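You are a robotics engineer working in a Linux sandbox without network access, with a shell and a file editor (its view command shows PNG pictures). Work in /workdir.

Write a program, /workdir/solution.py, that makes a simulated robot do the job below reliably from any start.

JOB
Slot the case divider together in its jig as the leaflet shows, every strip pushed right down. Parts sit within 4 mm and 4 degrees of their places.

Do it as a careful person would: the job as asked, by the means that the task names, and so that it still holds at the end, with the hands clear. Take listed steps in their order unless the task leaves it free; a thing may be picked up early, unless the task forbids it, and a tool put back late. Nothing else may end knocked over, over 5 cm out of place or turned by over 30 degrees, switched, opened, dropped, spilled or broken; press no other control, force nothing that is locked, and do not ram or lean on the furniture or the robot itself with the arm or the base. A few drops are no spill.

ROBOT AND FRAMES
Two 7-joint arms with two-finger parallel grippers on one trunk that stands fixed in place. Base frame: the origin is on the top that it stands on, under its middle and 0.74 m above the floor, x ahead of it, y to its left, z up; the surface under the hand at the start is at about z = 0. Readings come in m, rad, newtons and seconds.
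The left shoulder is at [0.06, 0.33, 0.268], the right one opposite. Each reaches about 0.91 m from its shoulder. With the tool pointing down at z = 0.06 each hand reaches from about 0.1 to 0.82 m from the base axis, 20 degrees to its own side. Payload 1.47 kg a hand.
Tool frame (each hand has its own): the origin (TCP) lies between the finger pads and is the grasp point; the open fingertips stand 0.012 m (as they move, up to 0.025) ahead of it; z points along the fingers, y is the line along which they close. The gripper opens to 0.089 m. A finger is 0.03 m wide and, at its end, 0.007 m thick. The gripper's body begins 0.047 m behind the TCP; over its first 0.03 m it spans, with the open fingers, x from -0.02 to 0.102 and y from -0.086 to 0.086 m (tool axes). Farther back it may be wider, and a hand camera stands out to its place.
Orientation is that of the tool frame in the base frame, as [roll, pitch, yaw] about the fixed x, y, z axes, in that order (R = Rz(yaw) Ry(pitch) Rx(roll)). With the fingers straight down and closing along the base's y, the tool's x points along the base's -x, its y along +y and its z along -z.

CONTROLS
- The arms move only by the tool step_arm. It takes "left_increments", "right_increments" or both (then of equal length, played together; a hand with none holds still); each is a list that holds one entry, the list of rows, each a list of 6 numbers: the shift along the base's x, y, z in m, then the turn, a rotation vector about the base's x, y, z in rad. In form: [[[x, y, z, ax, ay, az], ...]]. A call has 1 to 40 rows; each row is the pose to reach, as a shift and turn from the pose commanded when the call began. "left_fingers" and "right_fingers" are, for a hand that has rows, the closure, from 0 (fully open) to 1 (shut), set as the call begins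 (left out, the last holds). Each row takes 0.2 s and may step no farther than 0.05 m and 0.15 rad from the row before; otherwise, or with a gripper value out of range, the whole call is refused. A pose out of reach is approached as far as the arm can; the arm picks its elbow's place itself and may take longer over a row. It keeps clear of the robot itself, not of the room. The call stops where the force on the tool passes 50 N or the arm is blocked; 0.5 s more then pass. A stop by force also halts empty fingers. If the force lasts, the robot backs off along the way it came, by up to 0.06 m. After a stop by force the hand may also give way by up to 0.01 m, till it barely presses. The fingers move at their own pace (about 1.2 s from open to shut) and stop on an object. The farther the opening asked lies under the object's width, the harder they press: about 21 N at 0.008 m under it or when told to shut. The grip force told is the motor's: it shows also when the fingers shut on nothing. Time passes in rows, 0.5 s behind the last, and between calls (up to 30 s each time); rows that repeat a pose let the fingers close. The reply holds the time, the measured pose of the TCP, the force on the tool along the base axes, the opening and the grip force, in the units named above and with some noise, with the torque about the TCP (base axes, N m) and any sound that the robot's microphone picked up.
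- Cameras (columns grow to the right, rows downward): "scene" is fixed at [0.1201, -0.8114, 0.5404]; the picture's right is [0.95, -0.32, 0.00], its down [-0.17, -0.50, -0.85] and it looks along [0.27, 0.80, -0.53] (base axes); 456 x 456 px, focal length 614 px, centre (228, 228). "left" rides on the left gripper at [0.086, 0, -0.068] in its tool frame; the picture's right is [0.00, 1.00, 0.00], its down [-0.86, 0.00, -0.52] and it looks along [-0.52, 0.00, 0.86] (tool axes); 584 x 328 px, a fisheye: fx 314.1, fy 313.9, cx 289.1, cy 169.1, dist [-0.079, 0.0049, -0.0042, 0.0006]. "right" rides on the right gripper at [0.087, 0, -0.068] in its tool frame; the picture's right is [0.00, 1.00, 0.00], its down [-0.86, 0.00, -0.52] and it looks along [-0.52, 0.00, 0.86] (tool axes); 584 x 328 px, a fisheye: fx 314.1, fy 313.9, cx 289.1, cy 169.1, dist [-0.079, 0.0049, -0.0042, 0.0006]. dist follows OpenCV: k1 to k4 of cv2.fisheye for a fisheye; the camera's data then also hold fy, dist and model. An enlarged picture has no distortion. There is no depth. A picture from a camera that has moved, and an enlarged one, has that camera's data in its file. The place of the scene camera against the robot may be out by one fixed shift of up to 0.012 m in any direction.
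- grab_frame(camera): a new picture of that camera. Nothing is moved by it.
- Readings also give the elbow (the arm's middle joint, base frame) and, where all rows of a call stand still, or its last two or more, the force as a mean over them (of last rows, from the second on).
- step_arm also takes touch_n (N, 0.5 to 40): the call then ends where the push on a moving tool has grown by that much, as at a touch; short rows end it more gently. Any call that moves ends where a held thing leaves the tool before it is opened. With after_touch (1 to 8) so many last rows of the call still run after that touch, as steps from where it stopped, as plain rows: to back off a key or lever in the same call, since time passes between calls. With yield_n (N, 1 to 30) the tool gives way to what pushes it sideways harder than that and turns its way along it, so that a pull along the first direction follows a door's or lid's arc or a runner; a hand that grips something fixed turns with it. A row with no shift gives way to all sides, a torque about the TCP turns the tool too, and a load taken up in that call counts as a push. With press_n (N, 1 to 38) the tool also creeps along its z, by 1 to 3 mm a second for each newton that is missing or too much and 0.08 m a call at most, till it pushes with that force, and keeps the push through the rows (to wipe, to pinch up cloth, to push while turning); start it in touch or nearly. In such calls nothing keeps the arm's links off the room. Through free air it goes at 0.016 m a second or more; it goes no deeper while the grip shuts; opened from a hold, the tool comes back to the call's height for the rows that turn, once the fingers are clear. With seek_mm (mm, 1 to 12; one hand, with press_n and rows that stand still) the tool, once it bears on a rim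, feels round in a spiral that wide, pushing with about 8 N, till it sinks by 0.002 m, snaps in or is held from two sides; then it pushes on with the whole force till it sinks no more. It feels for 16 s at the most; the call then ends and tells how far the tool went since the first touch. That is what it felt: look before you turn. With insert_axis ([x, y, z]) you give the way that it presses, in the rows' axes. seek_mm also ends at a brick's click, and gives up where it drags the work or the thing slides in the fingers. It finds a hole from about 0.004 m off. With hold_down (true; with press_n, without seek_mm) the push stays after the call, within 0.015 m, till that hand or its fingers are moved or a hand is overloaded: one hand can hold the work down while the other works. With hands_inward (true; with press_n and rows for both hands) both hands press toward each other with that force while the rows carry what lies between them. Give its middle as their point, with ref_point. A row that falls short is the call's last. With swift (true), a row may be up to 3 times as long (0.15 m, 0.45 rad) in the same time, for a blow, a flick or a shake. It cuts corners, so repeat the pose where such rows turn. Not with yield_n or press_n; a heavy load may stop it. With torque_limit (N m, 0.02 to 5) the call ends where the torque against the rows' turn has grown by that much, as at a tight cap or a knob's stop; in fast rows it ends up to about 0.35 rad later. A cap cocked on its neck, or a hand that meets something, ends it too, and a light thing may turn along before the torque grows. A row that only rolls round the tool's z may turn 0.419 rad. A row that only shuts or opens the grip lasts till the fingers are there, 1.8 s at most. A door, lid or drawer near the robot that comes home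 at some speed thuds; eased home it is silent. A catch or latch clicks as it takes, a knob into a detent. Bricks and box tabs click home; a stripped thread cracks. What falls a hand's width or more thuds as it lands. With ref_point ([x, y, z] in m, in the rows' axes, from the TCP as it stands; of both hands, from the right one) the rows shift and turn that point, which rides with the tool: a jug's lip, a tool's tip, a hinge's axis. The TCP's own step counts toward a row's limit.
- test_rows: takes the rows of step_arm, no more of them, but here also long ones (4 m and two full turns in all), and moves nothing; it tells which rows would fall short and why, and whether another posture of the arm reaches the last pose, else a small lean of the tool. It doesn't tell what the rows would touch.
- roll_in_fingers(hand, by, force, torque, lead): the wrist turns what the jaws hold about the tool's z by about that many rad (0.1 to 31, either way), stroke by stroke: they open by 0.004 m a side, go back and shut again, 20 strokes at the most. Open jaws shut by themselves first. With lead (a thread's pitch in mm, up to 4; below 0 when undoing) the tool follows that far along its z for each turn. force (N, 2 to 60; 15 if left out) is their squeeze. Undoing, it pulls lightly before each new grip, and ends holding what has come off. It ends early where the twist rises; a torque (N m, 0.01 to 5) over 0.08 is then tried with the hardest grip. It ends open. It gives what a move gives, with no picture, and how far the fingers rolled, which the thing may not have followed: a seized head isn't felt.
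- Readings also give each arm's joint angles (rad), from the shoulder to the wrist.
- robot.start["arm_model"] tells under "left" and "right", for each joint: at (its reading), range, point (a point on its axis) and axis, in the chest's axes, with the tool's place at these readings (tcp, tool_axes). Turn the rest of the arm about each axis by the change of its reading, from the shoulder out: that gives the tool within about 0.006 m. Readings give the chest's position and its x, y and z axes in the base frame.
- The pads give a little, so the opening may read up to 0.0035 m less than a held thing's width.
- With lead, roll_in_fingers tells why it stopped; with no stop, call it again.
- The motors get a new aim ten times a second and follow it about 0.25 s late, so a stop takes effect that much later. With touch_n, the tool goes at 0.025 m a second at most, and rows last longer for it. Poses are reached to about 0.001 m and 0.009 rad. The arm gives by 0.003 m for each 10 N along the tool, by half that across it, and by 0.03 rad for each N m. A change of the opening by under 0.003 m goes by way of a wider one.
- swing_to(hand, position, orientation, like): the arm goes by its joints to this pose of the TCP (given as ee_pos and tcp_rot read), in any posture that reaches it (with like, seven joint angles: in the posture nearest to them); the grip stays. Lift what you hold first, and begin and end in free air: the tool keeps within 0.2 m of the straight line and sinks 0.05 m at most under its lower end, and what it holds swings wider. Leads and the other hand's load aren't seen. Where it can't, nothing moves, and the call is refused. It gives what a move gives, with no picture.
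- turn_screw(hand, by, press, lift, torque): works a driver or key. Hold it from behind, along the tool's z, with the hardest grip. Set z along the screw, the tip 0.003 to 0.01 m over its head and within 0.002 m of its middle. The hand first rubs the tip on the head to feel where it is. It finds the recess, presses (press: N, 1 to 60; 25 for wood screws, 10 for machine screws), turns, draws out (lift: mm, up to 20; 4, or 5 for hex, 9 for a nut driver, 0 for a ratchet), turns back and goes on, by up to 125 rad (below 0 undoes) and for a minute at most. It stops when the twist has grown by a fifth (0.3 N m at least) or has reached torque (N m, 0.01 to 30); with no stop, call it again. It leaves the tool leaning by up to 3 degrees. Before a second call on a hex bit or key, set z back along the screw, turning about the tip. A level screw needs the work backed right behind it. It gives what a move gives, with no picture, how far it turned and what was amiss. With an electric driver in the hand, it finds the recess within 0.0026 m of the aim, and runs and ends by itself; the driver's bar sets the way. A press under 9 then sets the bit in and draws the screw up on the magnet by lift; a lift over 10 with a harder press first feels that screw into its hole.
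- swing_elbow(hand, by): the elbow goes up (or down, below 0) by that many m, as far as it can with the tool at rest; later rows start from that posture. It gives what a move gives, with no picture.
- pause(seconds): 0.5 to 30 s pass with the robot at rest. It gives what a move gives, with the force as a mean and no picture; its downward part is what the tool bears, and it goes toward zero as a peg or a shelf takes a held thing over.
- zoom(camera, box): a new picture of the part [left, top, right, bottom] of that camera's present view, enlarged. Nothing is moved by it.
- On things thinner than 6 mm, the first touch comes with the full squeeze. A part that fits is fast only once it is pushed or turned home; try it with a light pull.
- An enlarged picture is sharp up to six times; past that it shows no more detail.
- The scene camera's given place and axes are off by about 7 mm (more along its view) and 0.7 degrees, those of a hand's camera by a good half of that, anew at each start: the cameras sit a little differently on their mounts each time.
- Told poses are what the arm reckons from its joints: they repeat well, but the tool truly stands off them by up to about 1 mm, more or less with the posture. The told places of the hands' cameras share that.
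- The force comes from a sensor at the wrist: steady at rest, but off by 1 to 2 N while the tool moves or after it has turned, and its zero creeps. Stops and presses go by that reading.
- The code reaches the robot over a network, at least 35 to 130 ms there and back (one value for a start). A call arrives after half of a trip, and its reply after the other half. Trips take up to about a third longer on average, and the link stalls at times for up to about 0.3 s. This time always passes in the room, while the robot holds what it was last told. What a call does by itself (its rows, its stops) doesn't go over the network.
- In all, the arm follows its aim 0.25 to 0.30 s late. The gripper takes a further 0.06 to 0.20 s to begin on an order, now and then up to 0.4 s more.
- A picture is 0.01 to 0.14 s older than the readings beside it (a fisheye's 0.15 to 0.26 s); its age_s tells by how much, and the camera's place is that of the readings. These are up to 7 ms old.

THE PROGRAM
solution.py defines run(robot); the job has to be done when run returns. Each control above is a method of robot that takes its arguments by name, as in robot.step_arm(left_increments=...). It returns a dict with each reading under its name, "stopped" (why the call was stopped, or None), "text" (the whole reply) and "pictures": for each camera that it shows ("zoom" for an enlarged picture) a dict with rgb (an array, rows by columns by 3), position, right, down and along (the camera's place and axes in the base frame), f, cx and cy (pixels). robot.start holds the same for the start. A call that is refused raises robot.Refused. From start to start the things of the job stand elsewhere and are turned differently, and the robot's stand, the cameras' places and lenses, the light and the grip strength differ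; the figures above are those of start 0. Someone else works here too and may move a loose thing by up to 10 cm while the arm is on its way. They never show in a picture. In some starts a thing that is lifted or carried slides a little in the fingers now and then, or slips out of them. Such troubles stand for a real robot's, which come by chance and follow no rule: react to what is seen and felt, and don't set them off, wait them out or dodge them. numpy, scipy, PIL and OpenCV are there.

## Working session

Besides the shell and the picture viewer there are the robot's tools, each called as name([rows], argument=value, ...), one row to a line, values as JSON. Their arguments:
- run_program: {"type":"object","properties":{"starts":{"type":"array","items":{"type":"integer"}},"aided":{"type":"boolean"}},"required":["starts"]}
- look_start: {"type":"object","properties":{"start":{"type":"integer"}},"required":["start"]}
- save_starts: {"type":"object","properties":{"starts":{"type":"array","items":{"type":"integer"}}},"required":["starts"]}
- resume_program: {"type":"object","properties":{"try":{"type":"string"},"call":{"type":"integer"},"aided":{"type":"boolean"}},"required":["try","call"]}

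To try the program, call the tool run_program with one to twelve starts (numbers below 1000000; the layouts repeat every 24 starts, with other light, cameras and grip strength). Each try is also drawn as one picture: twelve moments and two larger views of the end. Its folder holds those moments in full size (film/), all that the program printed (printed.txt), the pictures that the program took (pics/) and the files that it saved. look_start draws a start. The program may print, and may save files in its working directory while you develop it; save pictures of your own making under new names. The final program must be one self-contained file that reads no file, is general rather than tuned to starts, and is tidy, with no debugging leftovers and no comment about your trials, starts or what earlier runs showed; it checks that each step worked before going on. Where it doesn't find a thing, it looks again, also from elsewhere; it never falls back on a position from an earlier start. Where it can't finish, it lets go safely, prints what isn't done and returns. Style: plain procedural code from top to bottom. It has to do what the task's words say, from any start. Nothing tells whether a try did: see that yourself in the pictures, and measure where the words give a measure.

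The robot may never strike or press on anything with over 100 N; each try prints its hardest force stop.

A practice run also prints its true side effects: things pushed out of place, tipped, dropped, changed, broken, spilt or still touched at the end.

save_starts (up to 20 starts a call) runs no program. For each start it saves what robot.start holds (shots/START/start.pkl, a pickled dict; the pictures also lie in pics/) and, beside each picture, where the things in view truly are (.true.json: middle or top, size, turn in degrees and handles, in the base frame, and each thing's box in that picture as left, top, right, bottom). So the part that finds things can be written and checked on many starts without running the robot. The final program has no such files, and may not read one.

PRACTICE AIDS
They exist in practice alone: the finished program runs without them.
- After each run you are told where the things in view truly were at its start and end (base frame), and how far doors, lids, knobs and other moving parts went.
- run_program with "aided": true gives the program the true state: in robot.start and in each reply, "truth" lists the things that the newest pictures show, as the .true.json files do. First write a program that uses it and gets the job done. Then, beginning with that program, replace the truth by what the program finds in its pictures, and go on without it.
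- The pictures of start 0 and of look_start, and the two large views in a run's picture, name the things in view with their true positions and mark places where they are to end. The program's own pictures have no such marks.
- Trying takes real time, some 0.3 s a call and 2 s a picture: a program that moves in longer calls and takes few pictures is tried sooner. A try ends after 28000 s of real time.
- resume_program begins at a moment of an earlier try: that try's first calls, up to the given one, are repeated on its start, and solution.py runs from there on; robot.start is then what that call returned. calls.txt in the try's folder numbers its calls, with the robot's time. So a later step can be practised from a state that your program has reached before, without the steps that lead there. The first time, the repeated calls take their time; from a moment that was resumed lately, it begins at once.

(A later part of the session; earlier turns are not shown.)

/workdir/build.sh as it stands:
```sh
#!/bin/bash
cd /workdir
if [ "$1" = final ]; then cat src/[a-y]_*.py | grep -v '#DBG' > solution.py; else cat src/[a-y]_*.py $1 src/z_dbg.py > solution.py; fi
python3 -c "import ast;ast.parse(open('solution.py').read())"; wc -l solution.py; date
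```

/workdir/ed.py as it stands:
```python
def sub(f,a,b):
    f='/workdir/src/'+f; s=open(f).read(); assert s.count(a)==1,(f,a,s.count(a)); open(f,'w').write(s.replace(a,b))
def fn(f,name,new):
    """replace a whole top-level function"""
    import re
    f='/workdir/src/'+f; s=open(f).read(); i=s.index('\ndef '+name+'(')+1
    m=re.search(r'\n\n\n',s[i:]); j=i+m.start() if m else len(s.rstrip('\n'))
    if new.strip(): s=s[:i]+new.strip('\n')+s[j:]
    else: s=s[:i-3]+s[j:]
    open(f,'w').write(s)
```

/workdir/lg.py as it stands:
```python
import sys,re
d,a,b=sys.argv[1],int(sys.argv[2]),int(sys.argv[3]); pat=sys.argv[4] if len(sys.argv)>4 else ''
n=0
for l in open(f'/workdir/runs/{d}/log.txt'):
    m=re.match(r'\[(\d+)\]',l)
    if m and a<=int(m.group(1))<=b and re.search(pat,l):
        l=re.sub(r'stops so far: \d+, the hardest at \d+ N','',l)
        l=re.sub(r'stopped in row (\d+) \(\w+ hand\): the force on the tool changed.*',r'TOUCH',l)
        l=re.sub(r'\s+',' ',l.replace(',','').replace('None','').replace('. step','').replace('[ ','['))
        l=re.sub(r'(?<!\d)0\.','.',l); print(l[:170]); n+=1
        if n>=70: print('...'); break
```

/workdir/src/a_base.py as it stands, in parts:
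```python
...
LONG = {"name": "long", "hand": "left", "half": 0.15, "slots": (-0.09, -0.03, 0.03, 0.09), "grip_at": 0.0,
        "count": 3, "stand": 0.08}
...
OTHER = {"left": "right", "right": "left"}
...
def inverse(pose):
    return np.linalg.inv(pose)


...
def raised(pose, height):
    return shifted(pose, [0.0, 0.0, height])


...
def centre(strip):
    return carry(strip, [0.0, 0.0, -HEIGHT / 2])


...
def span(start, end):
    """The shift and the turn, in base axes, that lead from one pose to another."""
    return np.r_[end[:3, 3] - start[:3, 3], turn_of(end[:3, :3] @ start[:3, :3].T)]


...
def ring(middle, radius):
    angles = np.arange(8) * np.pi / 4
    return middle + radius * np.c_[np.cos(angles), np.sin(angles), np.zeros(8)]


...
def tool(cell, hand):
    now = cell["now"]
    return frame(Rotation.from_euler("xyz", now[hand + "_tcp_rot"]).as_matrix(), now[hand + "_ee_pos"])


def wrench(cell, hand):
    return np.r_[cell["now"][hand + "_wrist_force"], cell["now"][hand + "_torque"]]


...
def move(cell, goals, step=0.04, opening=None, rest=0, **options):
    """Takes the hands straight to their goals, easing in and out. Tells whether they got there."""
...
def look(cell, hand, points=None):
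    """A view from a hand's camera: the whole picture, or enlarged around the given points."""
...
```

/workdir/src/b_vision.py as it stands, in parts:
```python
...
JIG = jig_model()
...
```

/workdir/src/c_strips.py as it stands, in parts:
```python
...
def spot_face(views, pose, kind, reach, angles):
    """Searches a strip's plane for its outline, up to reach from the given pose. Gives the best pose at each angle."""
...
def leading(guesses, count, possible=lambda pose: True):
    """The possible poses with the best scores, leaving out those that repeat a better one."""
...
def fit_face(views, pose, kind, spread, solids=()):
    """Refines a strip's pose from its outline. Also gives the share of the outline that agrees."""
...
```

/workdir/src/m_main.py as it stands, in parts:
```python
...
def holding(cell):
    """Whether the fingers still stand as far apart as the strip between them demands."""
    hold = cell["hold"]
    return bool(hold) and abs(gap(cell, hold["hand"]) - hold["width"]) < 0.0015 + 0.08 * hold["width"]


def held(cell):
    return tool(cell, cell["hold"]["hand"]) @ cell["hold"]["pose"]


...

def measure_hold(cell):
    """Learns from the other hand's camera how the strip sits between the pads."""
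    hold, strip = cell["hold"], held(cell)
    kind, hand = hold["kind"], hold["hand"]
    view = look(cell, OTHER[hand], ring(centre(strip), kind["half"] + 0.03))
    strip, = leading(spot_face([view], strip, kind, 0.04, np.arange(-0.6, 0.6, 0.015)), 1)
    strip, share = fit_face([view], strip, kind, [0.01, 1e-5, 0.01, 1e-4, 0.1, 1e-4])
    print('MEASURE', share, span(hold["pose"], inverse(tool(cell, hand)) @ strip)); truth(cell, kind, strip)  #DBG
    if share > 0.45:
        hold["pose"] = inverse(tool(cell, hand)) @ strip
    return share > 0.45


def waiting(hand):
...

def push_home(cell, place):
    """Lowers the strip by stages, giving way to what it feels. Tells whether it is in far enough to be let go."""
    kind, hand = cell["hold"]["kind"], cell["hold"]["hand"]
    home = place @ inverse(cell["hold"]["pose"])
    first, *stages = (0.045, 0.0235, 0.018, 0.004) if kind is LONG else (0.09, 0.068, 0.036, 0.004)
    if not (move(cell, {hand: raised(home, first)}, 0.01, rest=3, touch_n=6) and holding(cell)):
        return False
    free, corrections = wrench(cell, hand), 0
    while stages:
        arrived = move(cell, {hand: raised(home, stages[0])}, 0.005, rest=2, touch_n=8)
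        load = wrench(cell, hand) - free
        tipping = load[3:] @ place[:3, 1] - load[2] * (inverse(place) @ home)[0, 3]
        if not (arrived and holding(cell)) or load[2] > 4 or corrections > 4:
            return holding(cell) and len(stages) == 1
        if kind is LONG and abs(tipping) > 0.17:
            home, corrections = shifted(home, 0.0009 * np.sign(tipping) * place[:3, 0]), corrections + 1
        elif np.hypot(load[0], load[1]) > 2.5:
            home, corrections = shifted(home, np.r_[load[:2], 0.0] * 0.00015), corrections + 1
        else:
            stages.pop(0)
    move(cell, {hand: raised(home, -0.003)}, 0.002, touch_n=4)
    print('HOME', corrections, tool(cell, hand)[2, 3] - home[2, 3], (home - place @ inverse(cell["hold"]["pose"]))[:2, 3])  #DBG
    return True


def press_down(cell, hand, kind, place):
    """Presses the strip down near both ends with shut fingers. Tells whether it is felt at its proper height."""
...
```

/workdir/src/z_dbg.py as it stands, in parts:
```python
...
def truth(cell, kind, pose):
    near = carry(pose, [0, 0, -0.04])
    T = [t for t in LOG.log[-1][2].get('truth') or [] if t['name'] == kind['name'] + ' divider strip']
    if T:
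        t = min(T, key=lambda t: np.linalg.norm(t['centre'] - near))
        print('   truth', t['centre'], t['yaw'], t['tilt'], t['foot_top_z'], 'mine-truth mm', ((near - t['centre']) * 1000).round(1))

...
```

```bash
cd /workdir && python3 lg.py 037_start52 0 999 'MEASURE|HOME|PRESS|JIG|INSPECT' | cut -c1-110; python3 lg.py 037_start48 0 999 'MEASURE|HOME|JIG' | cut -c1-110
```

```text
[11] right JIG [.3611 -.0504] .0010799201893744582 [.0015 -.0029 -.0077] .7697072072072072 
[28] left JIG [.3595 -.0497] .002616398251067565 [.0013 .0024 .0066] .7286036036036037 
[43] MEASURE .8938547486033519 [-.0002 . -.0012 -. .0033 -. ] 
[54] HOME 4 .0015044604929121963 [. -.0036] 
[64] PRESS [-.0003 -.0003] 
[76] MEASURE .888268156424581 [-. . -.0002 -. .0009 -. ] 
[89] MEASURE .8743016759776536 [.0002 . .0028 -. -.0102 -. ] 
[109] PRESS [-.0004 -.0006] 
[121] MEASURE .9134078212290503 [-.0002 . -.0005 -. .0069 -. ] 
[135] MEASURE .88268156424581 [.0007 . .0044 -. -.0266 . ] 
[146] HOME 4 .000952296980130829 [. -.0036] 
[156] PRESS [-.0003 -.0006] 
[170] MEASURE .863013698630137 [-.0067 -. .0106 -. .1109 -. ] 
[176] HOME 0 -.00030598060396831717 [. .] 
[186] PRESS [.0009 .0007] 
[198] MEASURE .8561643835616438 [-.0037 . .0275 -. -.0103 -. ] 
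[204] HOME 0 -6.627276375045787e-05 [. .] 
[214] PRESS [.0003 .0003] 
[226] MEASURE .7945205479452054 [-.0057 -. .0026 . .0278 -. ] 
[233] MEASURE .7808219178082192 [.0006 -. .0014 . -.0065 -. ] 
[239] HOME 0 -.001096088433610476 [. .] 
[249] PRESS [.0003 .0005] 
[261] MEASURE .9452054794520548 [-.0042 -. .0005 . -.0071 -. ] 
[269] HOME 2 -.001460598986003342 [-.0008 .0001] 
[279] PRESS [.0004 .0004] 
[283] INSPECT .94 [.0011 . . . . .0006] 
[283] INSPECT .95 [.0009 . . . . .0017] 
[283] INSPECT .93 [.0007 . . . . .0023] 
[283] INSPECT 1.0 [-. .0017 . . . .0031] 
[283] INSPECT 1.0 [-. .0014 . . . .0021] 
[283] INSPECT 1.0 [-. .0011 . . . .0028] 
[283] INSPECT 1.0 [-. .0003 . . . .0045] 
[11] right JIG [.3587 -.0501] .0025568580958363093 [-.0036 -.001 .0032] .7094594594594594 
[28] left JIG [.3598 -.0504] -.0005833925722977149 [.0012 .0063 -.0054] .75 
[43] MEASURE .7681564245810056 [-.0021 -. -.0018 . .0013 -. ] 
[51] HOME 1 .004897097951236759 [. .0009] 
[73] MEASURE .7178770949720671 [-.0023 -. .0114 . .0063 . ] 
[100] MEASURE .8379888268156425 [-.002 -. -.0007 . .0006 -. ] 
[109] MEASURE .7988826815642458 [-.0009 -. .0044 . .0183 -. ] 
[116] HOME 0 .002086932696113708 [. .] 
[139] MEASURE .886986301369863 [-.0017 . -.001 -. .0005 -. ] 
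[165] MEASURE .8698630136986302 [-.0032 -. .0035 . .0464 . ] 
[171] HOME 0 4.693674851878604e-05 [. .] 
[192] MEASURE .8561643835616438 [-.0023 . -.002 -. .0036 -. ] 
[198] HOME 0 .001383137466218723 [. .] 
[219] MEASURE .8698630136986302 [-.0002 . .0283 -. -.0049 -. ] 
[225] HOME 0 .0009246772063863096 [. .] 
```

```bash
cd /workdir && python3 lg.py 037_start52 43 55; python3 lg.py 037_start52 76 100; python3 lg.py 037_start52 121 134; echo; python3 lg.py 037_start48 43 52;
```

```text
[43] MEASURE .8938547486033519 [-.0002 . -.0012 -. .0033 -. ] 
[43] truth [.358 -.05 .162] .0 1 [.121 .202] mine-truth mm [1.1 -.2 .8] 
[44] l 78.8 [.3599 -.0498 .1889] F [.2 -.2 -.3] T [.04 .03 .0] gap .0027 
[44] r 78.8 [.34 -.3701 .3402] F [1.9 -2.8 -2.5] T [.62 .31 .08] gap .0888 
[45] l 79.7 [.4199 -.0496 .1893] F [.2 -.3 .0] T [.04 .03 .0] gap .0027 
[46] l 83.5 [.4193 -.0494 .1239] F [-.2 -.1 -.1] T [.02 -.03 -.01] gap .0027 
[47] l 85.5 [.4193 -.0502 .1031] F [-.2 -.4 2.6] T [.35 .02 -.01] gap .0027 
[48] l 86.7 [.4195 -.0504 .1026] F [-.9 .7 2.6] T [.41 .04 -.02] gap .0027 
[49] l 87.9 [.419 -.051 .1031] F [.2 .8 1.6] T [.32 -.01 -.03] gap .0027 
[50] l 89.1 [.4196 -.0523 .1029] F [-.8 .8 1.5] T [.33 .03 -.03] gap .0027 
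[51] l 90.2 [.4192 -.0532 .1026] F [.1 -.2 -.2] T [.01 .0 -.02] gap .0027 
[52] l 91.6 [.4193 -.0538 .0972] F [-.2 -.1 -.1] T [.0 .0 -.02] gap .0027 
[53] l 93.2 [.4194 -.0537 .0829] F [-.2 -.1 .0] T [.0 -.01 -.02] gap .0027 
[54] l 94.7 [.4196 -.0533 .0803] F [-.1 -.1 .5] T [.02 .01 -.02] gap .0027 TOUCH 
[54] HOME 4 .0015044604929121963 [. -.0036] 
[55] l 95.9 [.4197 -.0536 .0803] F [.0 .0 -.2] T [-.01 -.01 .0] gap .02 
[76] MEASURE .888268156424581 [-. . -.0002 -. .0009 -. ] 
[76] truth [.358 -.05 .163] .0 0 [.122 .203] mine-truth mm [1.6 -.4 -.3] 
[77] l 138.5 [.3593 -.0498 .1895] F [.2 .1 -.4] T [-.01 .03 .01] gap .0027 
[77] r 138.5 [.3398 -.3699 .34] F [2.1 -2.6 -2.0] T [.59 .34 .08] gap .0888 
[78] l 142.3 [.3592 -.05 .1252] F [.0 -.1 -.1] T [.01 .0 .0] gap .0027 
[79] l 144.2 [.3594 -.0507 .1048] F [-.8 -1.2 3.5] T [.4 .06 -.02] gap .0027 
[80] l 145.4 [.3595 -.0507 .1047] F [-.6 -.3 3.0] T [.37 .06 -.04] gap .0027 
[81] l 146.6 [.3595 -.0508 .1041] F [-1.2 .3 2.9] T [.44 .07 -.05] gap .0027 
[82] l 147.8 [.3596 -.0523 .1035] F [-.7 1.2 2.1] T [.46 .05 -.06] gap .0027 
[83] l 149.0 [.3596 -.0526 .1036] F [-.8 1.1 2.0] T [.43 .05 -.06] gap .0027 
[84] l 150.2 [.3594 -.0543 .1033] F [-.3 .4 -.4] T [.06 .02 -.05] gap .0027 
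[85] l 151.9 [.3595 -.0541 .1915] F [-.1 -.3 -.3] T [.04 -.01 .0] gap .0027 
[86] l 153.7 [.3597 .0005 .2878] F [.0 -.2 -.4] T [.04 .0 -.01] gap .0027 
[87] l 158.5 [.3595 .0001 .2877] F [-.1 .0 .1] T [-.01 -.02 -.01] gap .0027 
[88] l 160.9 [.3591 -.0496 .1893] F [-.1 .0 -.1] T [-.01 -.01 -.01] gap .0027 
[88] r 160.9 [.3609 -.2296 .3276] F [1.9 -3.1 -.6] T [.6 .25 .22] gap .0888 
[89] MEASURE .8743016759776536 [.0002 . .0028 -. -.0102 -. ] 
[89] truth [.358 -.05 .158] .0 1 [.116 .201] mine-truth mm [.8 .3 .7] 
[90] l 165.8 [.3602 -.0495 .1925] F [.0 .0 -.2] T [.0 .0 -.01] gap .0027 
[90] r 165.8 [.3396 -.3698 .3402] F [1.7 -2.9 -2.2] T [.65 .29 .08] gap .0888 
[91] l 169.6 [.3594 -.05 .1277] F [-.1 -.1 -.1] T [.01 -.02 .01] gap .0027 
[92] l 171.6 [.3592 -.0496 .1069] F [-.1 .1 .8] T [.17 -.01 .01] gap .0027 
[93] l 172.9 [.3594 -.0506 .1027] F [-.4 -.5 3.0] T [.41 .04 .01] gap .0027 
[94] l 174.1 [.3596 -.0512 .1023] F [-.3 .0 2.9] T [.42 .02 -.01] gap .0027 
[95] l 175.3 [.3598 -.0515 .1021] F [-.9 .8 2.5] T [.45 .08 -.01] gap .0027 
[96] l 176.5 [.3596 -.0526 .1017] F [.0 .6 2.7] T [.45 -.01 -.02] gap .0027 
[97] l 177.8 [.3591 -.0534 .1003] F [-.1 .1 -.3] T [-.02 -.01 .0] gap .0027 
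[98] l 179.4 [.3594 -.0538 .0873] F [-.7 1.5 1.8] T [-.23 .07 .0] gap .0027 
[99] l 180.6 [.359 -.0534 .0869] F [.0 -.8 1.4] T [-.27 -.01 .01] gap .0027 
[100] l 181.8 [.3598 -.0522 .0861] F [.1 .0 -.1] T [.0 .0 .0] gap .02 
[121] MEASURE .9134078212290503 [-.0002 . -.0005 -. .0069 -. ] 
[121] truth [.358 -.05 .162] .0 0 [.122 .203] mine-truth mm [1.8 -.4 .5] 
[122] l 224.6 [.3596 -.0501 .189] F [.1 .0 -.3] T [.01 .02 .0] gap .0027 
[122] r 224.6 [.3396 -.3698 .3398] F [1.8 -3.2 -2.1] T [.7 .29 .08] gap .0888 
[123] l 226.2 [.2998 -.0498 .1896] F [.3 .2 -.2] T [-.02 .05 .01] gap .0027 
[124] l 230.0 [.2998 -.0499 .1251] F [-.1 .0 -.1] T [-.01 -.01 .0] gap .0027 
[125] l 232.0 [.2997 -.0509 .1044] F [-.8 -1.1 3.4] T [.42 .06 .02] gap .0027 
[126] l 233.2 [.2996 -.0509 .1043] F [-.6 -.1 2.8] T [.4 .03 .0] gap .0027 
[127] l 234.3 [.2998 -.0512 .1042] F [-1.1 .8 2.6] T [.42 .06 .0] gap .0027 
[128] l 235.5 [.2995 -.0519 .1037] F [-.1 1.0 2.5] T [.44 .0 -.02] gap .0027 
[129] l 236.7 [.2997 -.053 .1037] F [-.7 .7 1.7] T [.38 .05 .0] gap .0027 
[130] l 237.9 [.2993 -.0541 .1028] F [-.1 .0 -.2] T [.0 -.02 .0] gap .0027 
[131] l 239.7 [.2992 -.054 .1901] F [.0 .0 -.3] T [-.01 .0 .0] gap .0027 
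[132] l 241.5 [.2997 .0002 .287] F [.0 -.1 -.3] T [.01 -.01 -.01] gap .0027 
[133] l 246.2 [.3596 -.0002 .288] F [-.1 -.1 .0] T [.01 -.01 .01] gap .0027 
[134] l 248.6 [.359 -.0502 .189] F [-.1 .0 .1] T [-.01 -.02 .0] gap .0027 
[134] r 248.6 [.3605 -.2292 .3275] F [2.4 -3.1 -.6] T [.62 .31 .24] gap .0888 

[43] MEASURE .7681564245810056 [-.0021 -. -.0018 . .0013 -. ] 
[43] truth [.358 -.05 .162] .0 0 [.122 .202] mine-truth mm [-.6 -.4 1. ] 
[44] l 80.4 [.3594 -.0525 .1881] F [-.2 .1 -.2] T [-.04 -.04 .02] gap .0027 
[44] r 80.4 [.3401 -.3705 .3397] F [.4 .3 -.8] T [-.02 .06 .01] gap .0888 
[45] l 82.0 [.4202 -.0524 .1876] F [-.3 .1 -.3] T [-.04 -.07 .01] gap .0027 
[46] l 85.8 [.4201 -.0522 .1236] F [.2 .1 .0] T [-.01 .03 .0] gap .0027 
[47] l 87.9 [.4199 -.0525 .1015] F [.1 .0 -.3] T [.01 -.01 .03] gap .0027 
[48] l 89.3 [.42 -.0527 .0959] F [.0 .1 .0] T [.0 -.01 .02] gap .0027 
[49] l 91.0 [.4201 -.0527 .0828] F [-1.2 2.7 2.7] T [-.24 .01 .03] gap .0027 
[50] l 92.2 [.42 -.0518 .0831] F [-.3 -.6 3.0] T [.08 .03 .01] gap .0027 
[51] l 93.4 [.42 -.0515 .0831] F [-.5 .4 1.3] T [-.01 -.01 .03] gap .0027 TOUCH 
[51] HOME 1 .004897097951236759 [. .0009] 
[52] l 94.6 [.42 -.0516 .0831] F [.0 .0 -.2] T [.02 .0 .0] gap .0201 
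```

```bash
cd /workdir && python3 lg.py 037_start48 73 80; python3 lg.py 037_start48 100 116; python3 lg.py 037_start48 139 145; python3 lg.py 037_start52 226 232
```

```text
[73] MEASURE .7178770949720671 [-.0023 -. .0114 . .0063 . ] 
[73] truth [.358 -.051 .149] .0 1 [.107 .19] mine-truth mm [-.2 -. 1.3] 
[74] l 138.6 [.3602 -.0523 .2016] F [.0 -.2 -.2] T [-.01 -.02 .01] gap .0027 
[74] r 138.6 [.3406 -.3704 .3397] F [.2 .5 -.7] T [-.06 .05 .01] gap .0888 
[75] l 142.4 [.36 -.0524 .1364] F [.0 -.1 .0] T [.01 .0 .0] gap .0027 
[76] l 144.4 [.3595 -.0526 .1148] F [-.1 .1 -.2] T [-.01 -.01 .01] gap .0027 
[77] l 145.9 [.3595 -.0527 .1096] F [.1 .0 .1] T [.0 .01 .0] gap .0027 
[78] l 147.4 [.3599 -.0529 .0987] F [.0 .0 .4] T [-.05 .03 .02] gap .0027 TOUCH 
[79] l 148.7 [.3599 -.0529 .0987] F [-.1 .0 .0] T [.0 -.02 .0] gap .0201 
[80] l 150.3 [.3601 -.0525 .1572] F [.2 .2 -.2] T [-.04 .03 .0] gap .0201 
[100] MEASURE .8379888268156425 [-.002 -. -.0007 . .0006 -. ] 
[100] truth [.359 -.051 .162] .0 0 [.122 .202] mine-truth mm [-.9 .1 1.3] 
[101] l 193.3 [.3599 -.0526 .1889] F [-.4 .2 -.5] T [-.06 -.07 -.01] gap .0027 
[101] r 193.3 [.3404 -.3701 .3395] F [.4 .4 -.6] T [-.04 .08 .01] gap .0888 
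[102] l 194.9 [.2996 -.0522 .1889] F [-.2 .0 -.2] T [-.03 -.04 .01] gap .0027 
[103] l 198.8 [.2997 -.0521 .1246] F [.0 .1 .1] T [-.02 .01 -.01] gap .0027 
[104] l 200.8 [.3004 -.0526 .1065] F [-1.5 1.1 5.2] T [-.52 .1 .06] gap .0027 
[105] l 202.6 [.3004 -.0532 .1934] F [.0 -.3 -.2] T [.04 -.01 .0] gap .0027 
[106] l 204.5 [.3012 -.0009 .288] F [.0 .0 -.2] T [.0 -.02 .0] gap .0027 
[107] l 209.3 [.3616 -.0 .287] F [.3 -.1 .0] T [.03 .04 .0] gap .0027 
[108] l 211.8 [.3618 -.0505 .1889] F [.2 -.2 .0] T [.05 .04 .01] gap .0027 
[108] r 211.8 [.3559 -.2395 .3325] F [.9 .8 -1.3] T [.0 .13 .07] gap .0888 
[109] MEASURE .7988826815642458 [-.0009 -. .0044 . .0183 -. ] 
[109] truth [.361 -.05 .155] .0 1 [.113 .198] mine-truth mm [-1.2 -.5 2.2] 
[110] l 216.8 [.3604 -.0526 .1932] F [.3 -.1 -.1] T [.0 .02 .0] gap .0027 
[110] r 216.8 [.34 -.37 .3397] F [.2 .5 -.8] T [-.06 .05 .0] gap .0888 
[111] l 218.4 [.2993 -.0531 .194] F [.4 -.2 -.1] T [.03 .06 .0] gap .0027 
[112] l 222.2 [.2993 -.053 .1288] F [.0 .1 .0] T [.0 -.01 .0] gap .0027 
[113] l 224.3 [.2999 -.0526 .1073] F [-.1 -.1 -.1] T [.02 .01 -.01] gap .0027 
[114] l 225.7 [.2999 -.0528 .1017] F [.0 .1 .0] T [-.02 .04 -.03] gap .0027 
[115] l 227.4 [.2999 -.0531 .0874] F [-.2 .1 -.2] T [.0 .01 -.02] gap .0027 
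[116] l 228.7 [.2998 -.053 .0857] F [-.2 .1 .5] T [-.09 .03 -.04] gap .0027 TOUCH 
[116] HOME 0 .002086932696113708 [. .] 
[139] MEASURE .886986301369863 [-.0017 . -.001 -. .0005 -. ] 
[139] truth [.357 .04 .161] .0 0 [.12 .202] mine-truth mm [. -.1 1.3] 
[140] l 274.5 [.3402 .3696 .3399] F [-.1 -.1 .1] T [.01 -.01 .0] gap .0888 
[140] r 274.5 [.3903 .04 .1892] F [.0 .1 -.3] T [-.02 .0 .0] gap .0027 
[141] r 276.5 [.3902 .0399 .1691] F [.2 .3 .1] T [-.05 .02 .0] gap .0027 
[142] r 278.6 [.3901 .0397 .147] F [.3 -.3 -.1] T [.03 .04 .0] gap .0027 
[143] r 281.0 [.3901 .0396 .1154] F [-.4 .2 -.2] T [-.04 -.07 -.01] gap .0027 
[144] r 283.4 [.3914 .0402 .0855] F [1.3 -.5 4.4] T [-.02 .61 .07] gap .0033 
[145] r 285.1 [.3911 .0402 .0852] F [.4 -.1 -.1] T [.02 .06 .01] gap .0201 
[226] MEASURE .7945205479452054 [-.0057 -. .0026 . .0278 -. ] 
[226] truth [.358 -.081 .161] .0 2 [.118 .204] mine-truth mm [-1.3 .3 -.9] 
[227] l 417.4 [.3398 .37 .3401] F [-.1 -.1 .2] T [.02 -.01 .0] gap .0888 
[227] r 417.4 [.3969 -.0803 .1914] F [-.3 .1 .0] T [-.02 -.05 .0] gap .0027 
[228] r 419.3 [.3961 -.0805 .172] F [.1 -.1 .1] T [.0 .02 .01] gap .0027 
[229] r 421.3 [.3964 -.0804 .1495] F [.1 .2 .2] T [-.02 .01 .0] gap .0027 
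[230] r 423.7 [.3986 -.0803 .1206] F [3.1 -.7 5.1] T [-.02 .38 .05] gap .0027 
[231] r 425.3 [.3984 -.0801 .1923] F [-.2 -.3 -.4] T [.05 -.03 -.01] gap .0027 
[232] l 428.3 [.36 .113 .33] F [-.3 .1 -.1] T [-.02 -.04 .01] gap .0888 
[232] r 428.3 [.3968 -.0811 .1923] F [.0 .1 -.3] T [-.01 -.01 .0] gap .0027 
```

```bash
cd /workdir && cat > t16.py <<'EOF'
import glob,re,numpy as np
np.set_printoptions(precision=2,suppress=True,linewidth=160)
num=lambda s:np.array(re.findall(r'-?\d+\.?\d*(?:e-?\d+)?',s),float)
R=[]
for f in sorted(glob.glob('runs/0[23]*/log.txt')):
    T=open(f).read().split('\n'); J={}; M={'l':[],'r':[]}; H=[]; last=None
    for i,l in enumerate(T):
        m=re.search(r'(left|right) JIG \[(.*?)\]',l)
        if m:
            p=num(m.group(2)); J[m.group(1)[0]]=1000*(p-[min((0.26,0.31,0.36),key=lambda x:abs(x-p[0])),-0.05])
        if 'MEASURE' in l and 'mine-truth' in T[i+1]:
            y=num(T[i+1].split('truth')[1])[1]
            last='l' if abs(y+0.05)<0.01 else 'r'
            M[last].append(num(T[i+1].split('mine-truth mm')[1]))
        if 'HOME' in l and last=='l': H.append(1000*num(l.split('[')[-1])[1])
    if len(J)==2 and len(M['l'])>=3 and len(M['r'])>=3:
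        R.append([*J['l'],*J['r'],np.median(M['l'],0)[0],np.median(M['r'],0)[0],np.mean(H or [0])]); print(f[5:-8],np.array(R[-1]))
R=np.array(R); print(R.mean(0),R.std(0)); print(np.corrcoef(R.T))
for name,y in(('long meas',4),('short meas',5),('home',6)):
    A=np.c_[R[:,:4],np.ones(len(R))]; c=np.linalg.lstsq(A,R[:,y],rcond=None)[0]; print(name,c,(R[:,y]-A@c).std())
EOF
python3 t16.py | tail -42
```

```text
029_start21 [-0.6  -0.6  -0.4  -0.4   0.3  -0.15  0.3 ]
029_start3 [-0.2  -0.3   0.5  -0.8   0.5   0.05  0.  ]
029_start8 [-0.2  -0.6  -0.1   0.    0.4  -0.05  0.  ]
029_start9 [ 0.8  -1.6  -0.1   0.3   0.8   0.95  2.4 ]
030_start14 [ 0.4   0.    0.4  -1.2  -0.5  -0.65  1.35]
030_start16 [ 0.3  -0.2  -0.2  -0.2  -0.4   0.05  0.6 ]
030_start17 [-0.1 -0.4 -0.4  0.1  0.  -0.1  0. ]
030_start18 [-0.3 -0.4 -0.8  0.1  0.2 -0.1  0. ]
030_start19 [-0.3 -0.4  0.1  0.1 -0.2  0.   0. ]
030_start20 [ 0.2  0.3 -0.6 -0.3 -0.9  0.3  1.2]
030_start22 [ 0.1   0.7   0.   -1.5  -0.8  -0.05  0.  ]
030_start23 [-0.2   0.1  -0.5   0.1   0.05 -0.15  0.  ]
032_start26 [-1.   -0.2  -0.2   0.6   0.   -0.5  -1.35]
032_start28 [ 0.3 -0.1 -0.4 -0.3  0.   0.3  0. ]
032_start29 [ 0.1   0.8   0.5   0.3   0.4  -0.55 -1.2 ]
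032_start30 [-0.3 -0.1 -2.5  0.1 -0.1 -0.5 -0.1]
032_start40 [ 0.8 -0.2 -0.3  0.1 -0.3  0.2  0.6]
032_start42 [ 0.1   0.   -0.5  -0.1  -1.25 -0.25  2.1 ]
032_start43 [-1.   -0.5  -1.5  -0.1  -0.4  -0.35  0.  ]
037_start48 [-0.2  -0.4  -1.3  -0.1  -0.75  0.1   0.45]
037_start52 [-0.5  0.3  1.1 -0.4  1.4 -1.1 -3.6]
037_start57 [-0.4  -0.8   0.5   0.2   0.3   0.15  0.  ]
037_start60 [ 1.1  -0.1   0.2   0.   -0.25  1.25  1.2 ]
037_start61 [-0.5   0.3   1.8  -0.9   1.4  -0.2  -3.15]
037_start62 [ 0.3  -1.   -0.2   0.5  -0.9  -0.45  0.  ]
037_start63 [-0.9 -0.5  0.1 -0.5 -0.4 -0.6  0. ]
037_start64 [-0.1  0.  -0.2  0.2  0.1 -0.5  0. ]
037_start65 [ 0.4  -0.2  -0.2  -0.8  -0.1   0.35  1.2 ]
037_start66 [ 0.4 -0.1 -0.1 -0.1  0.1  0.3  0. ]
037_start67 [ 0.2   0.   -0.2  -0.9   0.1   0.05  0.  ]
037_start68 [ 0.2  -0.4  -0.2   0.3   0.2  -0.75  0.  ]
[-0.02 -0.19 -0.18 -0.18 -0.04 -0.08  0.07] [0.5  0.47 0.69 0.47 0.56 0.46 1.1 ]
[[ 1.   -0.07  0.05  0.02 -0.14  0.6   0.53]
 [-0.07  1.    0.16 -0.42 -0.08 -0.24 -0.37]
 [ 0.05  0.16  1.   -0.3   0.52 -0.03 -0.44]
 [ 0.02 -0.42 -0.3   1.    0.02 -0.02  0.06]
 [-0.14 -0.08  0.52  0.02  1.   -0.05 -0.6 ]
 [ 0.6  -0.24 -0.03 -0.02 -0.05  1.    0.53]
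 [ 0.53 -0.37 -0.44  0.06 -0.6   0.53  1.  ]]
long meas [-0.2  -0.16  0.48  0.17  0.05] 0.45168995801441647
short meas [ 0.54 -0.25 -0.04 -0.15 -0.15] 0.34940699667876296
home [ 1.17 -0.85 -0.76 -0.58 -0.3 ] 0.689638914630514
```

```bash
cd /workdir && python3 - <<'EOF'
from ed import *
f='m_main.py'
fn(f,'push_home','''def push_home(cell, place):
    """Lowers the strip by stages, shifting the given place by what it feels. Tells whether it may be let go."""
    kind, hand, grip = cell["hold"]["kind"], cell["hold"]["hand"], inverse(cell["hold"]["pose"])
    first, *stages = (0.045, 0.0235, 0.018, 0.004) if kind is LONG else (0.09, 0.068, 0.036, 0.004)
    before = place.copy()  #DBG
    if not (move(cell, {hand: raised(place @ grip, first)}, 0.01, rest=3, touch_n=6) and holding(cell)):
        return False
    free = wrench(cell, hand)
    for _ in range(10):
        arrived = move(cell, {hand: raised(place @ grip, stages[0])}, 0.005, rest=2, touch_n=8)
        load = wrench(cell, hand) - free
        blocked = not (arrived and holding(cell)) or load[2] > 4
        tipping = load[3:] @ place[:3, 1] - load[2] * grip[0, 3]
        if kind is LONG and len(stages) > 1 and abs(tipping) > 0.17:
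            place[:3, 3] += 0.0009 * np.sign(tipping) * place[:3, 0]
        elif np.hypot(load[0], load[1]) > 2.5:
            place[:2, 3] += 0.00015 * load[:2]
        elif not blocked:
            stages.pop(0)
        if blocked or not stages:
            break
    if not stages:
        move(cell, {hand: raised(place @ grip, -0.003)}, 0.002, touch_n=4)
    print('HOME', len(stages), _, round(tool(cell, hand)[2, 3] - (place @ grip)[2, 3], 4), (place - before)[:2, 3])  #DBG
    return holding(cell) and len(stages) <= 1
''')
fn(f,'measure_hold','''def measure_hold(cell):
    """Learns from the other hand's camera how the strip sits between the pads. The jig ties both arms together."""
    hold, strip = cell["hold"], held(cell)
    kind, hand = hold["kind"], hold["hand"]
    view = look(cell, OTHER[hand], ring(centre(strip), kind["half"] + 0.03))
    view["eye"] = cell["jig"][hand] @ inverse(cell["jig"][OTHER[hand]]) @ view["eye"]
    strip, = leading(spot_face([view], strip, kind, 0.04, np.arange(-0.6, 0.6, 0.015)), 1)
    strip, share = fit_face([view], strip, kind, [0.01, 1e-5, 0.01, 1e-4, 0.1, 1e-4])
    print('MEASURE', round(share, 2), span(hold["pose"], inverse(tool(cell, hand)) @ strip)); truth(cell, kind, strip)  #DBG
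    if share > 0.45:
        hold["pose"] = inverse(tool(cell, hand)) @ strip
    return share > 0.45
''')
EOF
./build.sh; grep -h MEASURE runs/037*/log.txt | python3 -c "
import sys,re,numpy as np
A=np.array([np.array(l.split('[')[-1].strip(']\n').split(),float) for l in sys.stdin]); np.set_printoptions(precision=1,suppress=True,linewidth=160)
print(np.sort(A[:,2]*1000))"
```

```text
1373 solution.py
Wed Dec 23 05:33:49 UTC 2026
[-2.8 -2.1 -2.  -2.  -1.9 -1.8 -1.8 -1.8 -1.8 -1.7 -1.7 -1.7 -1.6 -1.5 -1.3 -1.3 -1.3 -1.2 -1.2 -1.2 -1.2 -1.1 -1.1 -1.1 -1.  -1.  -1.  -0.9 -0.9 -0.9 -0.9
 -0.9 -0.9 -0.8 -0.8 -0.8 -0.7 -0.7 -0.7 -0.7 -0.6 -0.5 -0.5 -0.5 -0.5 -0.5 -0.4 -0.4 -0.4 -0.4 -0.4 -0.4 -0.3 -0.3 -0.2 -0.1 -0.   0.1  0.2  0.2  0.3  0.4
  0.4  0.5  0.5  0.6  0.7  1.   1.2  1.3  1.4  1.5  1.7  1.8  1.8  1.9  1.9  2.   2.6  2.8  3.   3.5  3.6  4.4  4.4  4.4 10.6 11.4 27.5 28.3]
```

run_program(starts=[52,61,9,42,69,70,71,72,73,74,75,76], aided=true)

```text
start 52: the program ran to its end; ended at 499 s after 261 calls; force stops 0; side effects: none; picture: runs/038_start52/film.png
truly, at the start (base frame, m): long divider strip middle [0.409, 0.289, 0.052], turned 1.0 degrees; long divider strip middle [0.41, 0.244, 0.052], turned 1.0 degrees; long divider strip middle [0.411, 0.199, 0.052], turned 1.0 degrees; short divider strip middle [0.401, -0.274, 0.052], turned 11.0 degrees; short divider strip middle [0.409, -0.318, 0.052], turned 11.0 degrees; short divider strip middle [0.418, -0.362, 0.052], turned 11.0 degrees; short divider strip middle [0.427, -0.406, 0.052], turned 11.0 degrees; short strip stand middle [0.414, -0.34, 0.018], turned -79.0 degrees; long strip stand middle [0.41, 0.244, 0.018], turned -89.0 degrees; leaflet middle [0.679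, -0.04, 0.133], turned -88.0 degrees
truly, at the end (base frame, m): long divider strip middle [0.3, -0.05, 0.052], turned -90.0 degrees; long divider strip middle [0.36, -0.049, 0.052], turned -90.0 degrees; long divider strip middle [0.42, -0.049, 0.052], turned -90.0 degrees; short divider strip middle [0.36, 0.04, 0.052], turned 0.0 degrees; short divider strip middle [0.36, -0.02, 0.052], turned 0.0 degrees; short divider strip middle [0.36, -0.08, 0.052], turned 0.0 degrees; short divider strip middle [0.36, -0.14, 0.052], turned 0.0 degrees; short strip stand middle [0.413, -0.338, 0.018], turned -78.0 degrees; long strip stand middle [0.41, 0.247, 0.018], turned -89.0 degrees
Done: all strips are slotted in and pressed down.

start 61: the program ran to its end; ended at 442 s after 233 calls; force stops 0; side effects: none; picture: runs/038_start61/film.png
truly, at the start (base frame, m): long divider strip middle [0.311, 0.248, 0.052], turned -3.0 degrees; long divider strip middle [0.309, 0.203, 0.052], turned -3.0 degrees; long divider strip middle [0.306, 0.158, 0.052], turned -3.0 degrees; short divider strip middle [0.422, -0.282, 0.052], turned 15.0 degrees; short divider strip middle [0.433, -0.326, 0.052], turned 15.0 degrees; short divider strip middle [0.445, -0.369, 0.052], turned 15.0 degrees; short divider strip middle [0.456, -0.413, 0.052], turned 15.0 degrees; long strip stand middle [0.309, 0.203, 0.018], turned -93.0 degrees; short strip stand middle [0.439, -0.347, 0.018], turned -75.0 degrees; leaflet middle [0.701, -0.06, 0.133], turned -89.0 degrees
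truly, at the end (base frame, m): long divider strip middle [0.3, -0.05, 0.052], turned -90.0 degrees; long divider strip middle [0.359, -0.05, 0.052], turned -90.0 degrees; long divider strip middle [0.42, -0.049, 0.052], turned -90.0 degrees; short divider strip middle [0.36, 0.04, 0.052], turned 0.0 degrees; short divider strip middle [0.36, -0.02, 0.052], turned 0.0 degrees; short divider strip middle [0.36, -0.08, 0.052], turned 0.0 degrees; short divider strip middle [0.36, -0.14, 0.052], turned 0.0 degrees; short strip stand middle [0.439, -0.346, 0.018], turned -75.0 degrees; long strip stand middle [0.309, 0.204, 0.018], turned -93.0 degrees
Done: all strips are slotted in and pressed down.

start 9: the program ran to its end; ended at 442 s after 231 calls; force stops 0; side effects: none; picture: runs/038_start9/film.png
truly, at the start (base frame, m): long divider strip middle [0.346, 0.285, 0.052], turned -25.0 degrees; long divider strip middle [0.327, 0.244, 0.052], turned -25.0 degrees; long divider strip middle [0.308, 0.203, 0.052], turned -25.0 degrees; short divider strip middle [0.384, -0.276, 0.052], turned -6.0 degrees; short divider strip middle [0.379, -0.321, 0.052], turned -6.0 degrees; short divider strip middle [0.375, -0.366, 0.052], turned -6.0 degrees; short divider strip middle [0.37, -0.411, 0.052], turned -6.0 degrees; short strip stand middle [0.377, -0.343, 0.018], turned -96.0 degrees; long strip stand middle [0.327, 0.244, 0.018], turned -115.0 degrees; leaflet middle [0.634, -0.048, 0.133], turned -92.0 degrees
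truly, at the end (base frame, m): long divider strip middle [0.3, -0.049, 0.052], turned -90.0 degrees; long divider strip middle [0.36, -0.05, 0.052], turned -90.0 degrees; long divider strip middle [0.42, -0.05, 0.052], turned -90.0 degrees; short divider strip middle [0.36, 0.04, 0.052], turned 0.0 degrees; short divider strip middle [0.36, -0.02, 0.052], turned 0.0 degrees; short divider strip middle [0.36, -0.08, 0.052], turned 0.0 degrees; short divider strip middle [0.36, -0.14, 0.052], turned 0.0 degrees; short strip stand middle [0.377, -0.343, 0.018], turned -96.0 degrees; long strip stand middle [0.327, 0.245, 0.018], turned -115.0 degrees
Done: all strips are slotted in and pressed down.

start 42: the program ran to its end; ended at 445 s after 240 calls; force stops 0; side effects: none; picture: runs/038_start42/film.png
truly, at the start (base frame, m): long divider strip middle [0.378, 0.298, 0.052], turned 10.0 degrees; long divider strip middle [0.386, 0.254, 0.052], turned 10.0 degrees; long divider strip middle [0.394, 0.21, 0.052], turned 10.0 degrees; short divider strip middle [0.33, -0.276, 0.052], turned 1.0 degrees; short divider strip middle [0.33, -0.321, 0.052], turned 1.0 degrees; short divider strip middle [0.331, -0.366, 0.052], turned 1.0 degrees; short divider strip middle [0.332, -0.411, 0.052], turned 1.0 degrees; leaflet middle [0.569, -0.064, 0.133], turned -91.0 degrees; long strip stand middle [0.386, 0.254, 0.018], turned -80.0 degrees; short strip stand middle [0.331, -0.344, 0.018], turned -89.0 degrees
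truly, at the end (base frame, m): long divider strip middle [0.2, -0.049, 0.052], turned -90.0 degrees; long divider strip middle [0.26, -0.049, 0.052], turned -90.0 degrees; long divider strip middle [0.32, -0.049, 0.052], turned -90.0 degrees; short divider strip middle [0.26, 0.04, 0.052], turned 0.0 degrees; short divider strip middle [0.26, -0.02, 0.052], turned 0.0 degrees; short divider strip middle [0.26, -0.08, 0.052], turned 0.0 degrees; short divider strip middle [0.261, -0.14, 0.052], turned 0.0 degrees; short strip stand middle [0.331, -0.343, 0.018], turned -89.0 degrees; long strip stand middle [0.385, 0.256, 0.018], turned -80.0 degrees
Done: all strips are slotted in and pressed down.

start 69: the program ran to its end; ended at 460 s after 236 calls; force stops 0; side effects: none; picture: runs/038_start69/film.png
truly, at the start (base frame, m): long divider strip middle [0.395, 0.259, 0.052], turned -4.0 degrees; long divider strip middle [0.392, 0.214, 0.052], turned -4.0 degrees; long divider strip middle [0.389, 0.169, 0.052], turned -4.0 degrees; short divider strip middle [0.413, -0.258, 0.052], turned -2.0 degrees; short divider strip middle [0.412, -0.303, 0.052], turned -2.0 degrees; short divider strip middle [0.411, -0.348, 0.052], turned -2.0 degrees; short divider strip middle [0.409, -0.393, 0.052], turned -2.0 degrees; long strip stand middle [0.392, 0.214, 0.018], turned -94.0 degrees; short strip stand middle [0.411, -0.326, 0.018], turned -92.0 degrees; leaflet middle [0.701, -0.039, 0.133], turned -87.0 degrees
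truly, at the end (base frame, m): long divider strip middle [0.3, -0.05, 0.052], turned -90.0 degrees; long divider strip middle [0.36, -0.05, 0.052], turned -90.0 degrees; long divider strip middle [0.421, -0.05, 0.052], turned -90.0 degrees; short divider strip middle [0.36, 0.04, 0.052], turned 0.0 degrees; short divider strip middle [0.36, -0.02, 0.052], turned 0.0 degrees; short divider strip middle [0.36, -0.08, 0.052], turned 0.0 degrees; short divider strip middle [0.361, -0.14, 0.052], turned 0.0 degrees; short strip stand middle [0.411, -0.324, 0.018], turned -92.0 degrees; long strip stand middle [0.392, 0.217, 0.018], turned -95.0 degrees
Done: all strips are slotted in and pressed down.

start 70: the program ran to its end; ended at 435 s after 231 calls; force stops 0; side effects: none; picture: runs/038_start70/film.png
truly, at the start (base frame, m): long divider strip middle [0.359, 0.282, 0.052], turned 13.0 degrees; long divider strip middle [0.369, 0.238, 0.052], turned 13.0 degrees; long divider strip middle [0.379, 0.194, 0.052], turned 13.0 degrees; short divider strip middle [0.391, -0.318, 0.052], turned -23.0 degrees; short divider strip middle [0.374, -0.36, 0.052], turned -23.0 degrees; short divider strip middle [0.357, -0.401, 0.052], turned -23.0 degrees; short divider strip middle [0.339, -0.443, 0.052], turned -23.0 degrees; short strip stand middle [0.365, -0.38, 0.018], turned -113.0 degrees; long strip stand middle [0.369, 0.238, 0.018], turned -77.0 degrees; leaflet middle [0.681, -0.035, 0.133], turned -88.0 degrees
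truly, at the end (base frame, m): long divider strip middle [0.3, -0.051, 0.052], turned -90.0 degrees; long divider strip middle [0.36, -0.05, 0.052], turned -90.0 degrees; long divider strip middle [0.42, -0.05, 0.052], turned -90.0 degrees; short divider strip middle [0.36, 0.04, 0.052], turned 0.0 degrees; short divider strip middle [0.36, -0.02, 0.052], turned 0.0 degrees; short divider strip middle [0.36, -0.08, 0.052], turned 0.0 degrees; short divider strip middle [0.36, -0.14, 0.052], turned 1.0 degrees; short strip stand middle [0.365, -0.38, 0.018], turned -113.0 degrees; long strip stand middle [0.369, 0.24, 0.018], turned -78.0 degrees
Done: all strips are slotted in and pressed down.

start 71: the program ran to its end; ended at 518 s after 258 calls; force stops 0; side effects: none; picture: runs/038_start71/film.png
truly, at the start (base frame, m): long divider strip middle [0.277, 0.289, 0.052], turned 19.0 degrees; long divider strip middle [0.291, 0.246, 0.052], turned 19.0 degrees; long divider strip middle [0.306, 0.204, 0.052], turned 19.0 degrees; short divider strip middle [0.383, -0.327, 0.052], turned 18.0 degrees; short divider strip middle [0.397, -0.37, 0.052], turned 18.0 degrees; short divider strip middle [0.411, -0.412, 0.052], turned 18.0 degrees; short divider strip middle [0.425, -0.455, 0.052], turned 18.0 degrees; long strip stand middle [0.291, 0.246, 0.018], turned -71.0 degrees; leaflet middle [0.694, 0.016, 0.133], turned -95.0 degrees; short strip stand middle [0.404, -0.391, 0.018], turned -72.0 degrees
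truly, at the end (base frame, m): long divider strip middle [0.3, -0.05, 0.052], turned -90.0 degrees; long divider strip middle [0.36, -0.05, 0.052], turned -90.0 degrees; long divider strip middle [0.42, -0.05, 0.052], turned -90.0 degrees; short divider strip middle [0.36, 0.04, 0.052], turned 0.0 degrees; short divider strip middle [0.36, -0.02, 0.052], turned 0.0 degrees; short divider strip middle [0.36, -0.08, 0.052], turned 0.0 degrees; short divider strip middle [0.361, -0.14, 0.052], turned 0.0 degrees; short strip stand middle [0.403, -0.388, 0.018], turned -72.0 degrees; long strip stand middle [0.29, 0.249, 0.018], turned -72.0 degrees
Done: all strips are slotted in and pressed down.

start 72: the program ran to its end; ended at 448 s after 237 calls; force stops 0; side effects: none; picture: runs/038_start72/film.png
truly, at the start (base frame, m): long divider strip middle [0.422, 0.282, 0.052], turned 8.0 degrees; long divider strip middle [0.428, 0.238, 0.052], turned 8.0 degrees; long divider strip middle [0.434, 0.193, 0.052], turned 8.0 degrees; short divider strip middle [0.355, -0.266, 0.052], turned 2.0 degrees; short divider strip middle [0.357, -0.311, 0.052], turned 2.0 degrees; short divider strip middle [0.358, -0.356, 0.052], turned 2.0 degrees; short divider strip middle [0.36, -0.401, 0.052], turned 2.0 degrees; short strip stand middle [0.357, -0.333, 0.018], turned -88.0 degrees; long strip stand middle [0.428, 0.238, 0.018], turned -82.0 degrees; leaflet middle [0.66, -0.066, 0.133], turned -93.0 degrees
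truly, at the end (base frame, m): long divider strip middle [0.3, -0.05, 0.052], turned -90.0 degrees; long divider strip middle [0.36, -0.05, 0.052], turned -90.0 degrees; long divider strip middle [0.42, -0.05, 0.052], turned -90.0 degrees; short divider strip middle [0.361, 0.04, 0.052], turned 0.0 degrees; short divider strip middle [0.361, -0.02, 0.052], turned 0.0 degrees; short divider strip middle [0.36, -0.08, 0.052], turned 0.0 degrees; short divider strip middle [0.361, -0.14, 0.052], turned 0.0 degrees; short strip stand middle [0.357, -0.332, 0.018], turned -88.0 degrees; long strip stand middle [0.428, 0.24, 0.018], turned -82.0 degrees
Done: all strips are slotted in and pressed down.

start 73: the program ran to its end; ended at 461 s after 250 calls; force stops 0; side effects: none; picture: runs/038_start73/film.png
truly, at the start (base frame, m): long divider strip middle [0.433, 0.306, 0.052], turned -8.0 degrees; long divider strip middle [0.426, 0.262, 0.052], turned -8.0 degrees; long divider strip middle [0.42, 0.217, 0.052], turned -8.0 degrees; short divider strip middle [0.444, -0.315, 0.052], turned 0.0 degrees; short divider strip middle [0.444, -0.36, 0.052], turned 0.0 degrees; short divider strip middle [0.443, -0.405, 0.052], turned 0.0 degrees; short divider strip middle [0.443, -0.45, 0.052], turned 0.0 degrees; short strip stand middle [0.443, -0.383, 0.018], turned -90.0 degrees; leaflet middle [0.701, -0.03, 0.133], turned -86.0 degrees; long strip stand middle [0.426, 0.262, 0.018], turned -98.0 degrees
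truly, at the end (base frame, m): long divider strip middle [0.3, -0.049, 0.052], turned -90.0 degrees; long divider strip middle [0.36, -0.049, 0.052], turned -90.0 degrees; long divider strip middle [0.42, -0.049, 0.052], turned -90.0 degrees; short divider strip middle [0.36, 0.04, 0.052], turned 0.0 degrees; short divider strip middle [0.36, -0.02, 0.052], turned 0.0 degrees; short divider strip middle [0.36, -0.08, 0.052], turned 0.0 degrees; short divider strip middle [0.36, -0.14, 0.052], turned 0.0 degrees; short strip stand middle [0.443, -0.382, 0.018], turned -90.0 degrees; long strip stand middle [0.426, 0.263, 0.018], turned -98.0 degrees
Done: all strips are slotted in and pressed down.

start 74: the program ran to its end; ended at 553 s after 279 calls; force stops 0; side effects: none; picture: runs/038_start74/film.png
truly, at the start (base frame, m): long divider strip middle [0.331, 0.294, 0.052], turned 0.0 degrees; long divider strip middle [0.33, 0.249, 0.052], turned 0.0 degrees; long divider strip middle [0.33, 0.204, 0.052], turned 0.0 degrees; short divider strip middle [0.422, -0.31, 0.052], turned -4.0 degrees; short divider strip middle [0.419, -0.355, 0.052], turned -4.0 degrees; short divider strip middle [0.417, -0.4, 0.052], turned -4.0 degrees; short divider strip middle [0.414, -0.445, 0.052], turned -4.0 degrees; short strip stand middle [0.418, -0.377, 0.018], turned -94.0 degrees; long strip stand middle [0.33, 0.249, 0.018], turned -90.0 degrees; leaflet middle [0.636, 0.003, 0.133], turned -86.0 degrees
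truly, at the end (base frame, m): long divider strip middle [0.25, -0.05, 0.052], turned -90.0 degrees; long divider strip middle [0.31, -0.049, 0.052], turned -90.0 degrees; long divider strip middle [0.37, -0.049, 0.052], turned -90.0 degrees; short divider strip middle [0.31, 0.04, 0.052], turned 0.0 degrees; short divider strip middle [0.31, -0.02, 0.052], turned 0.0 degrees; short divider strip middle [0.31, -0.08, 0.052], turned 0.0 degrees; short divider strip middle [0.311, -0.14, 0.052], turned 0.0 degrees; short strip stand middle [0.418, -0.376, 0.018], turned -93.0 degrees; long strip stand middle [0.331, 0.25, 0.018], turned -90.0 degrees
Done: all strips are slotted in and pressed down.

start 75: the program ran to its end; ended at 439 s after 230 calls; force stops 0; side effects: none; picture: runs/038_start75/film.png
truly, at the start (base frame, m): long divider strip middle [0.293, 0.304, 0.052], turned 9.0 degrees; long divider strip middle [0.3, 0.259, 0.052], turned 9.0 degrees; long divider strip middle [0.307, 0.215, 0.052], turned 9.0 degrees; short divider strip middle [0.367, -0.318, 0.052], turned -2.0 degrees; short divider strip middle [0.365, -0.363, 0.052], turned -2.0 degrees; short divider strip middle [0.364, -0.408, 0.052], turned -2.0 degrees; short divider strip middle [0.362, -0.453, 0.052], turned -2.0 degrees; short strip stand middle [0.364, -0.385, 0.018], turned -92.0 degrees; leaflet middle [0.671, -0.141, 0.133], turned -94.0 degrees; long strip stand middle [0.3, 0.259, 0.018], turned -81.0 degrees
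truly, at the end (base frame, m): long divider strip middle [0.301, -0.049, 0.052], turned -90.0 degrees; long divider strip middle [0.361, -0.049, 0.052], turned -90.0 degrees; long divider strip middle [0.42, -0.049, 0.052], turned -90.0 degrees; short divider strip middle [0.361, 0.041, 0.052], turned 0.0 degrees; short divider strip middle [0.361, -0.019, 0.052], turned 0.0 degrees; short divider strip middle [0.36, -0.079, 0.052], turned 0.0 degrees; short divider strip middle [0.361, -0.139, 0.052], turned 0.0 degrees; short strip stand middle [0.364, -0.385, 0.018], turned -92.0 degrees; long strip stand middle [0.299, 0.262, 0.018], turned -81.0 degrees
Done: all strips are slotted in and pressed down.

start 76: the program ran to its end; ended at 440 s after 236 calls; force stops 0; side effects: none; picture: runs/038_start76/film.png
truly, at the start (base frame, m): long divider strip middle [0.409, 0.289, 0.052], turned 1.0 degrees; long divider strip middle [0.41, 0.244, 0.052], turned 1.0 degrees; long divider strip middle [0.411, 0.199, 0.052], turned 1.0 degrees; short divider strip middle [0.401, -0.274, 0.052], turned 11.0 degrees; short divider strip middle [0.409, -0.318, 0.052], turned 11.0 degrees; short divider strip middle [0.418, -0.362, 0.052], turned 11.0 degrees; short divider strip middle [0.427, -0.406, 0.052], turned 11.0 degrees; long strip stand middle [0.41, 0.244, 0.018], turned -89.0 degrees; short strip stand middle [0.414, -0.34, 0.018], turned -79.0 degrees; leaflet middle [0.679, -0.04, 0.133], turned -88.0 degrees
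truly, at the end (base frame, m): long divider strip middle [0.3, -0.049, 0.052], turned -90.0 degrees; long divider strip middle [0.36, -0.049, 0.052], turned -90.0 degrees; long divider strip middle [0.42, -0.05, 0.052], turned -90.0 degrees; short divider strip middle [0.36, 0.04, 0.052], turned 0.0 degrees; short divider strip middle [0.36, -0.02, 0.052], turned 0.0 degrees; short divider strip middle [0.36, -0.08, 0.052], turned 0.0 degrees; short divider strip middle [0.36, -0.14, 0.052], turned 0.0 degrees; short strip stand middle [0.413, -0.338, 0.018], turned -79.0 degrees; long strip stand middle [0.41, 0.245, 0.018], turned -90.0 degrees
Done: all strips are slotted in and pressed down.
```

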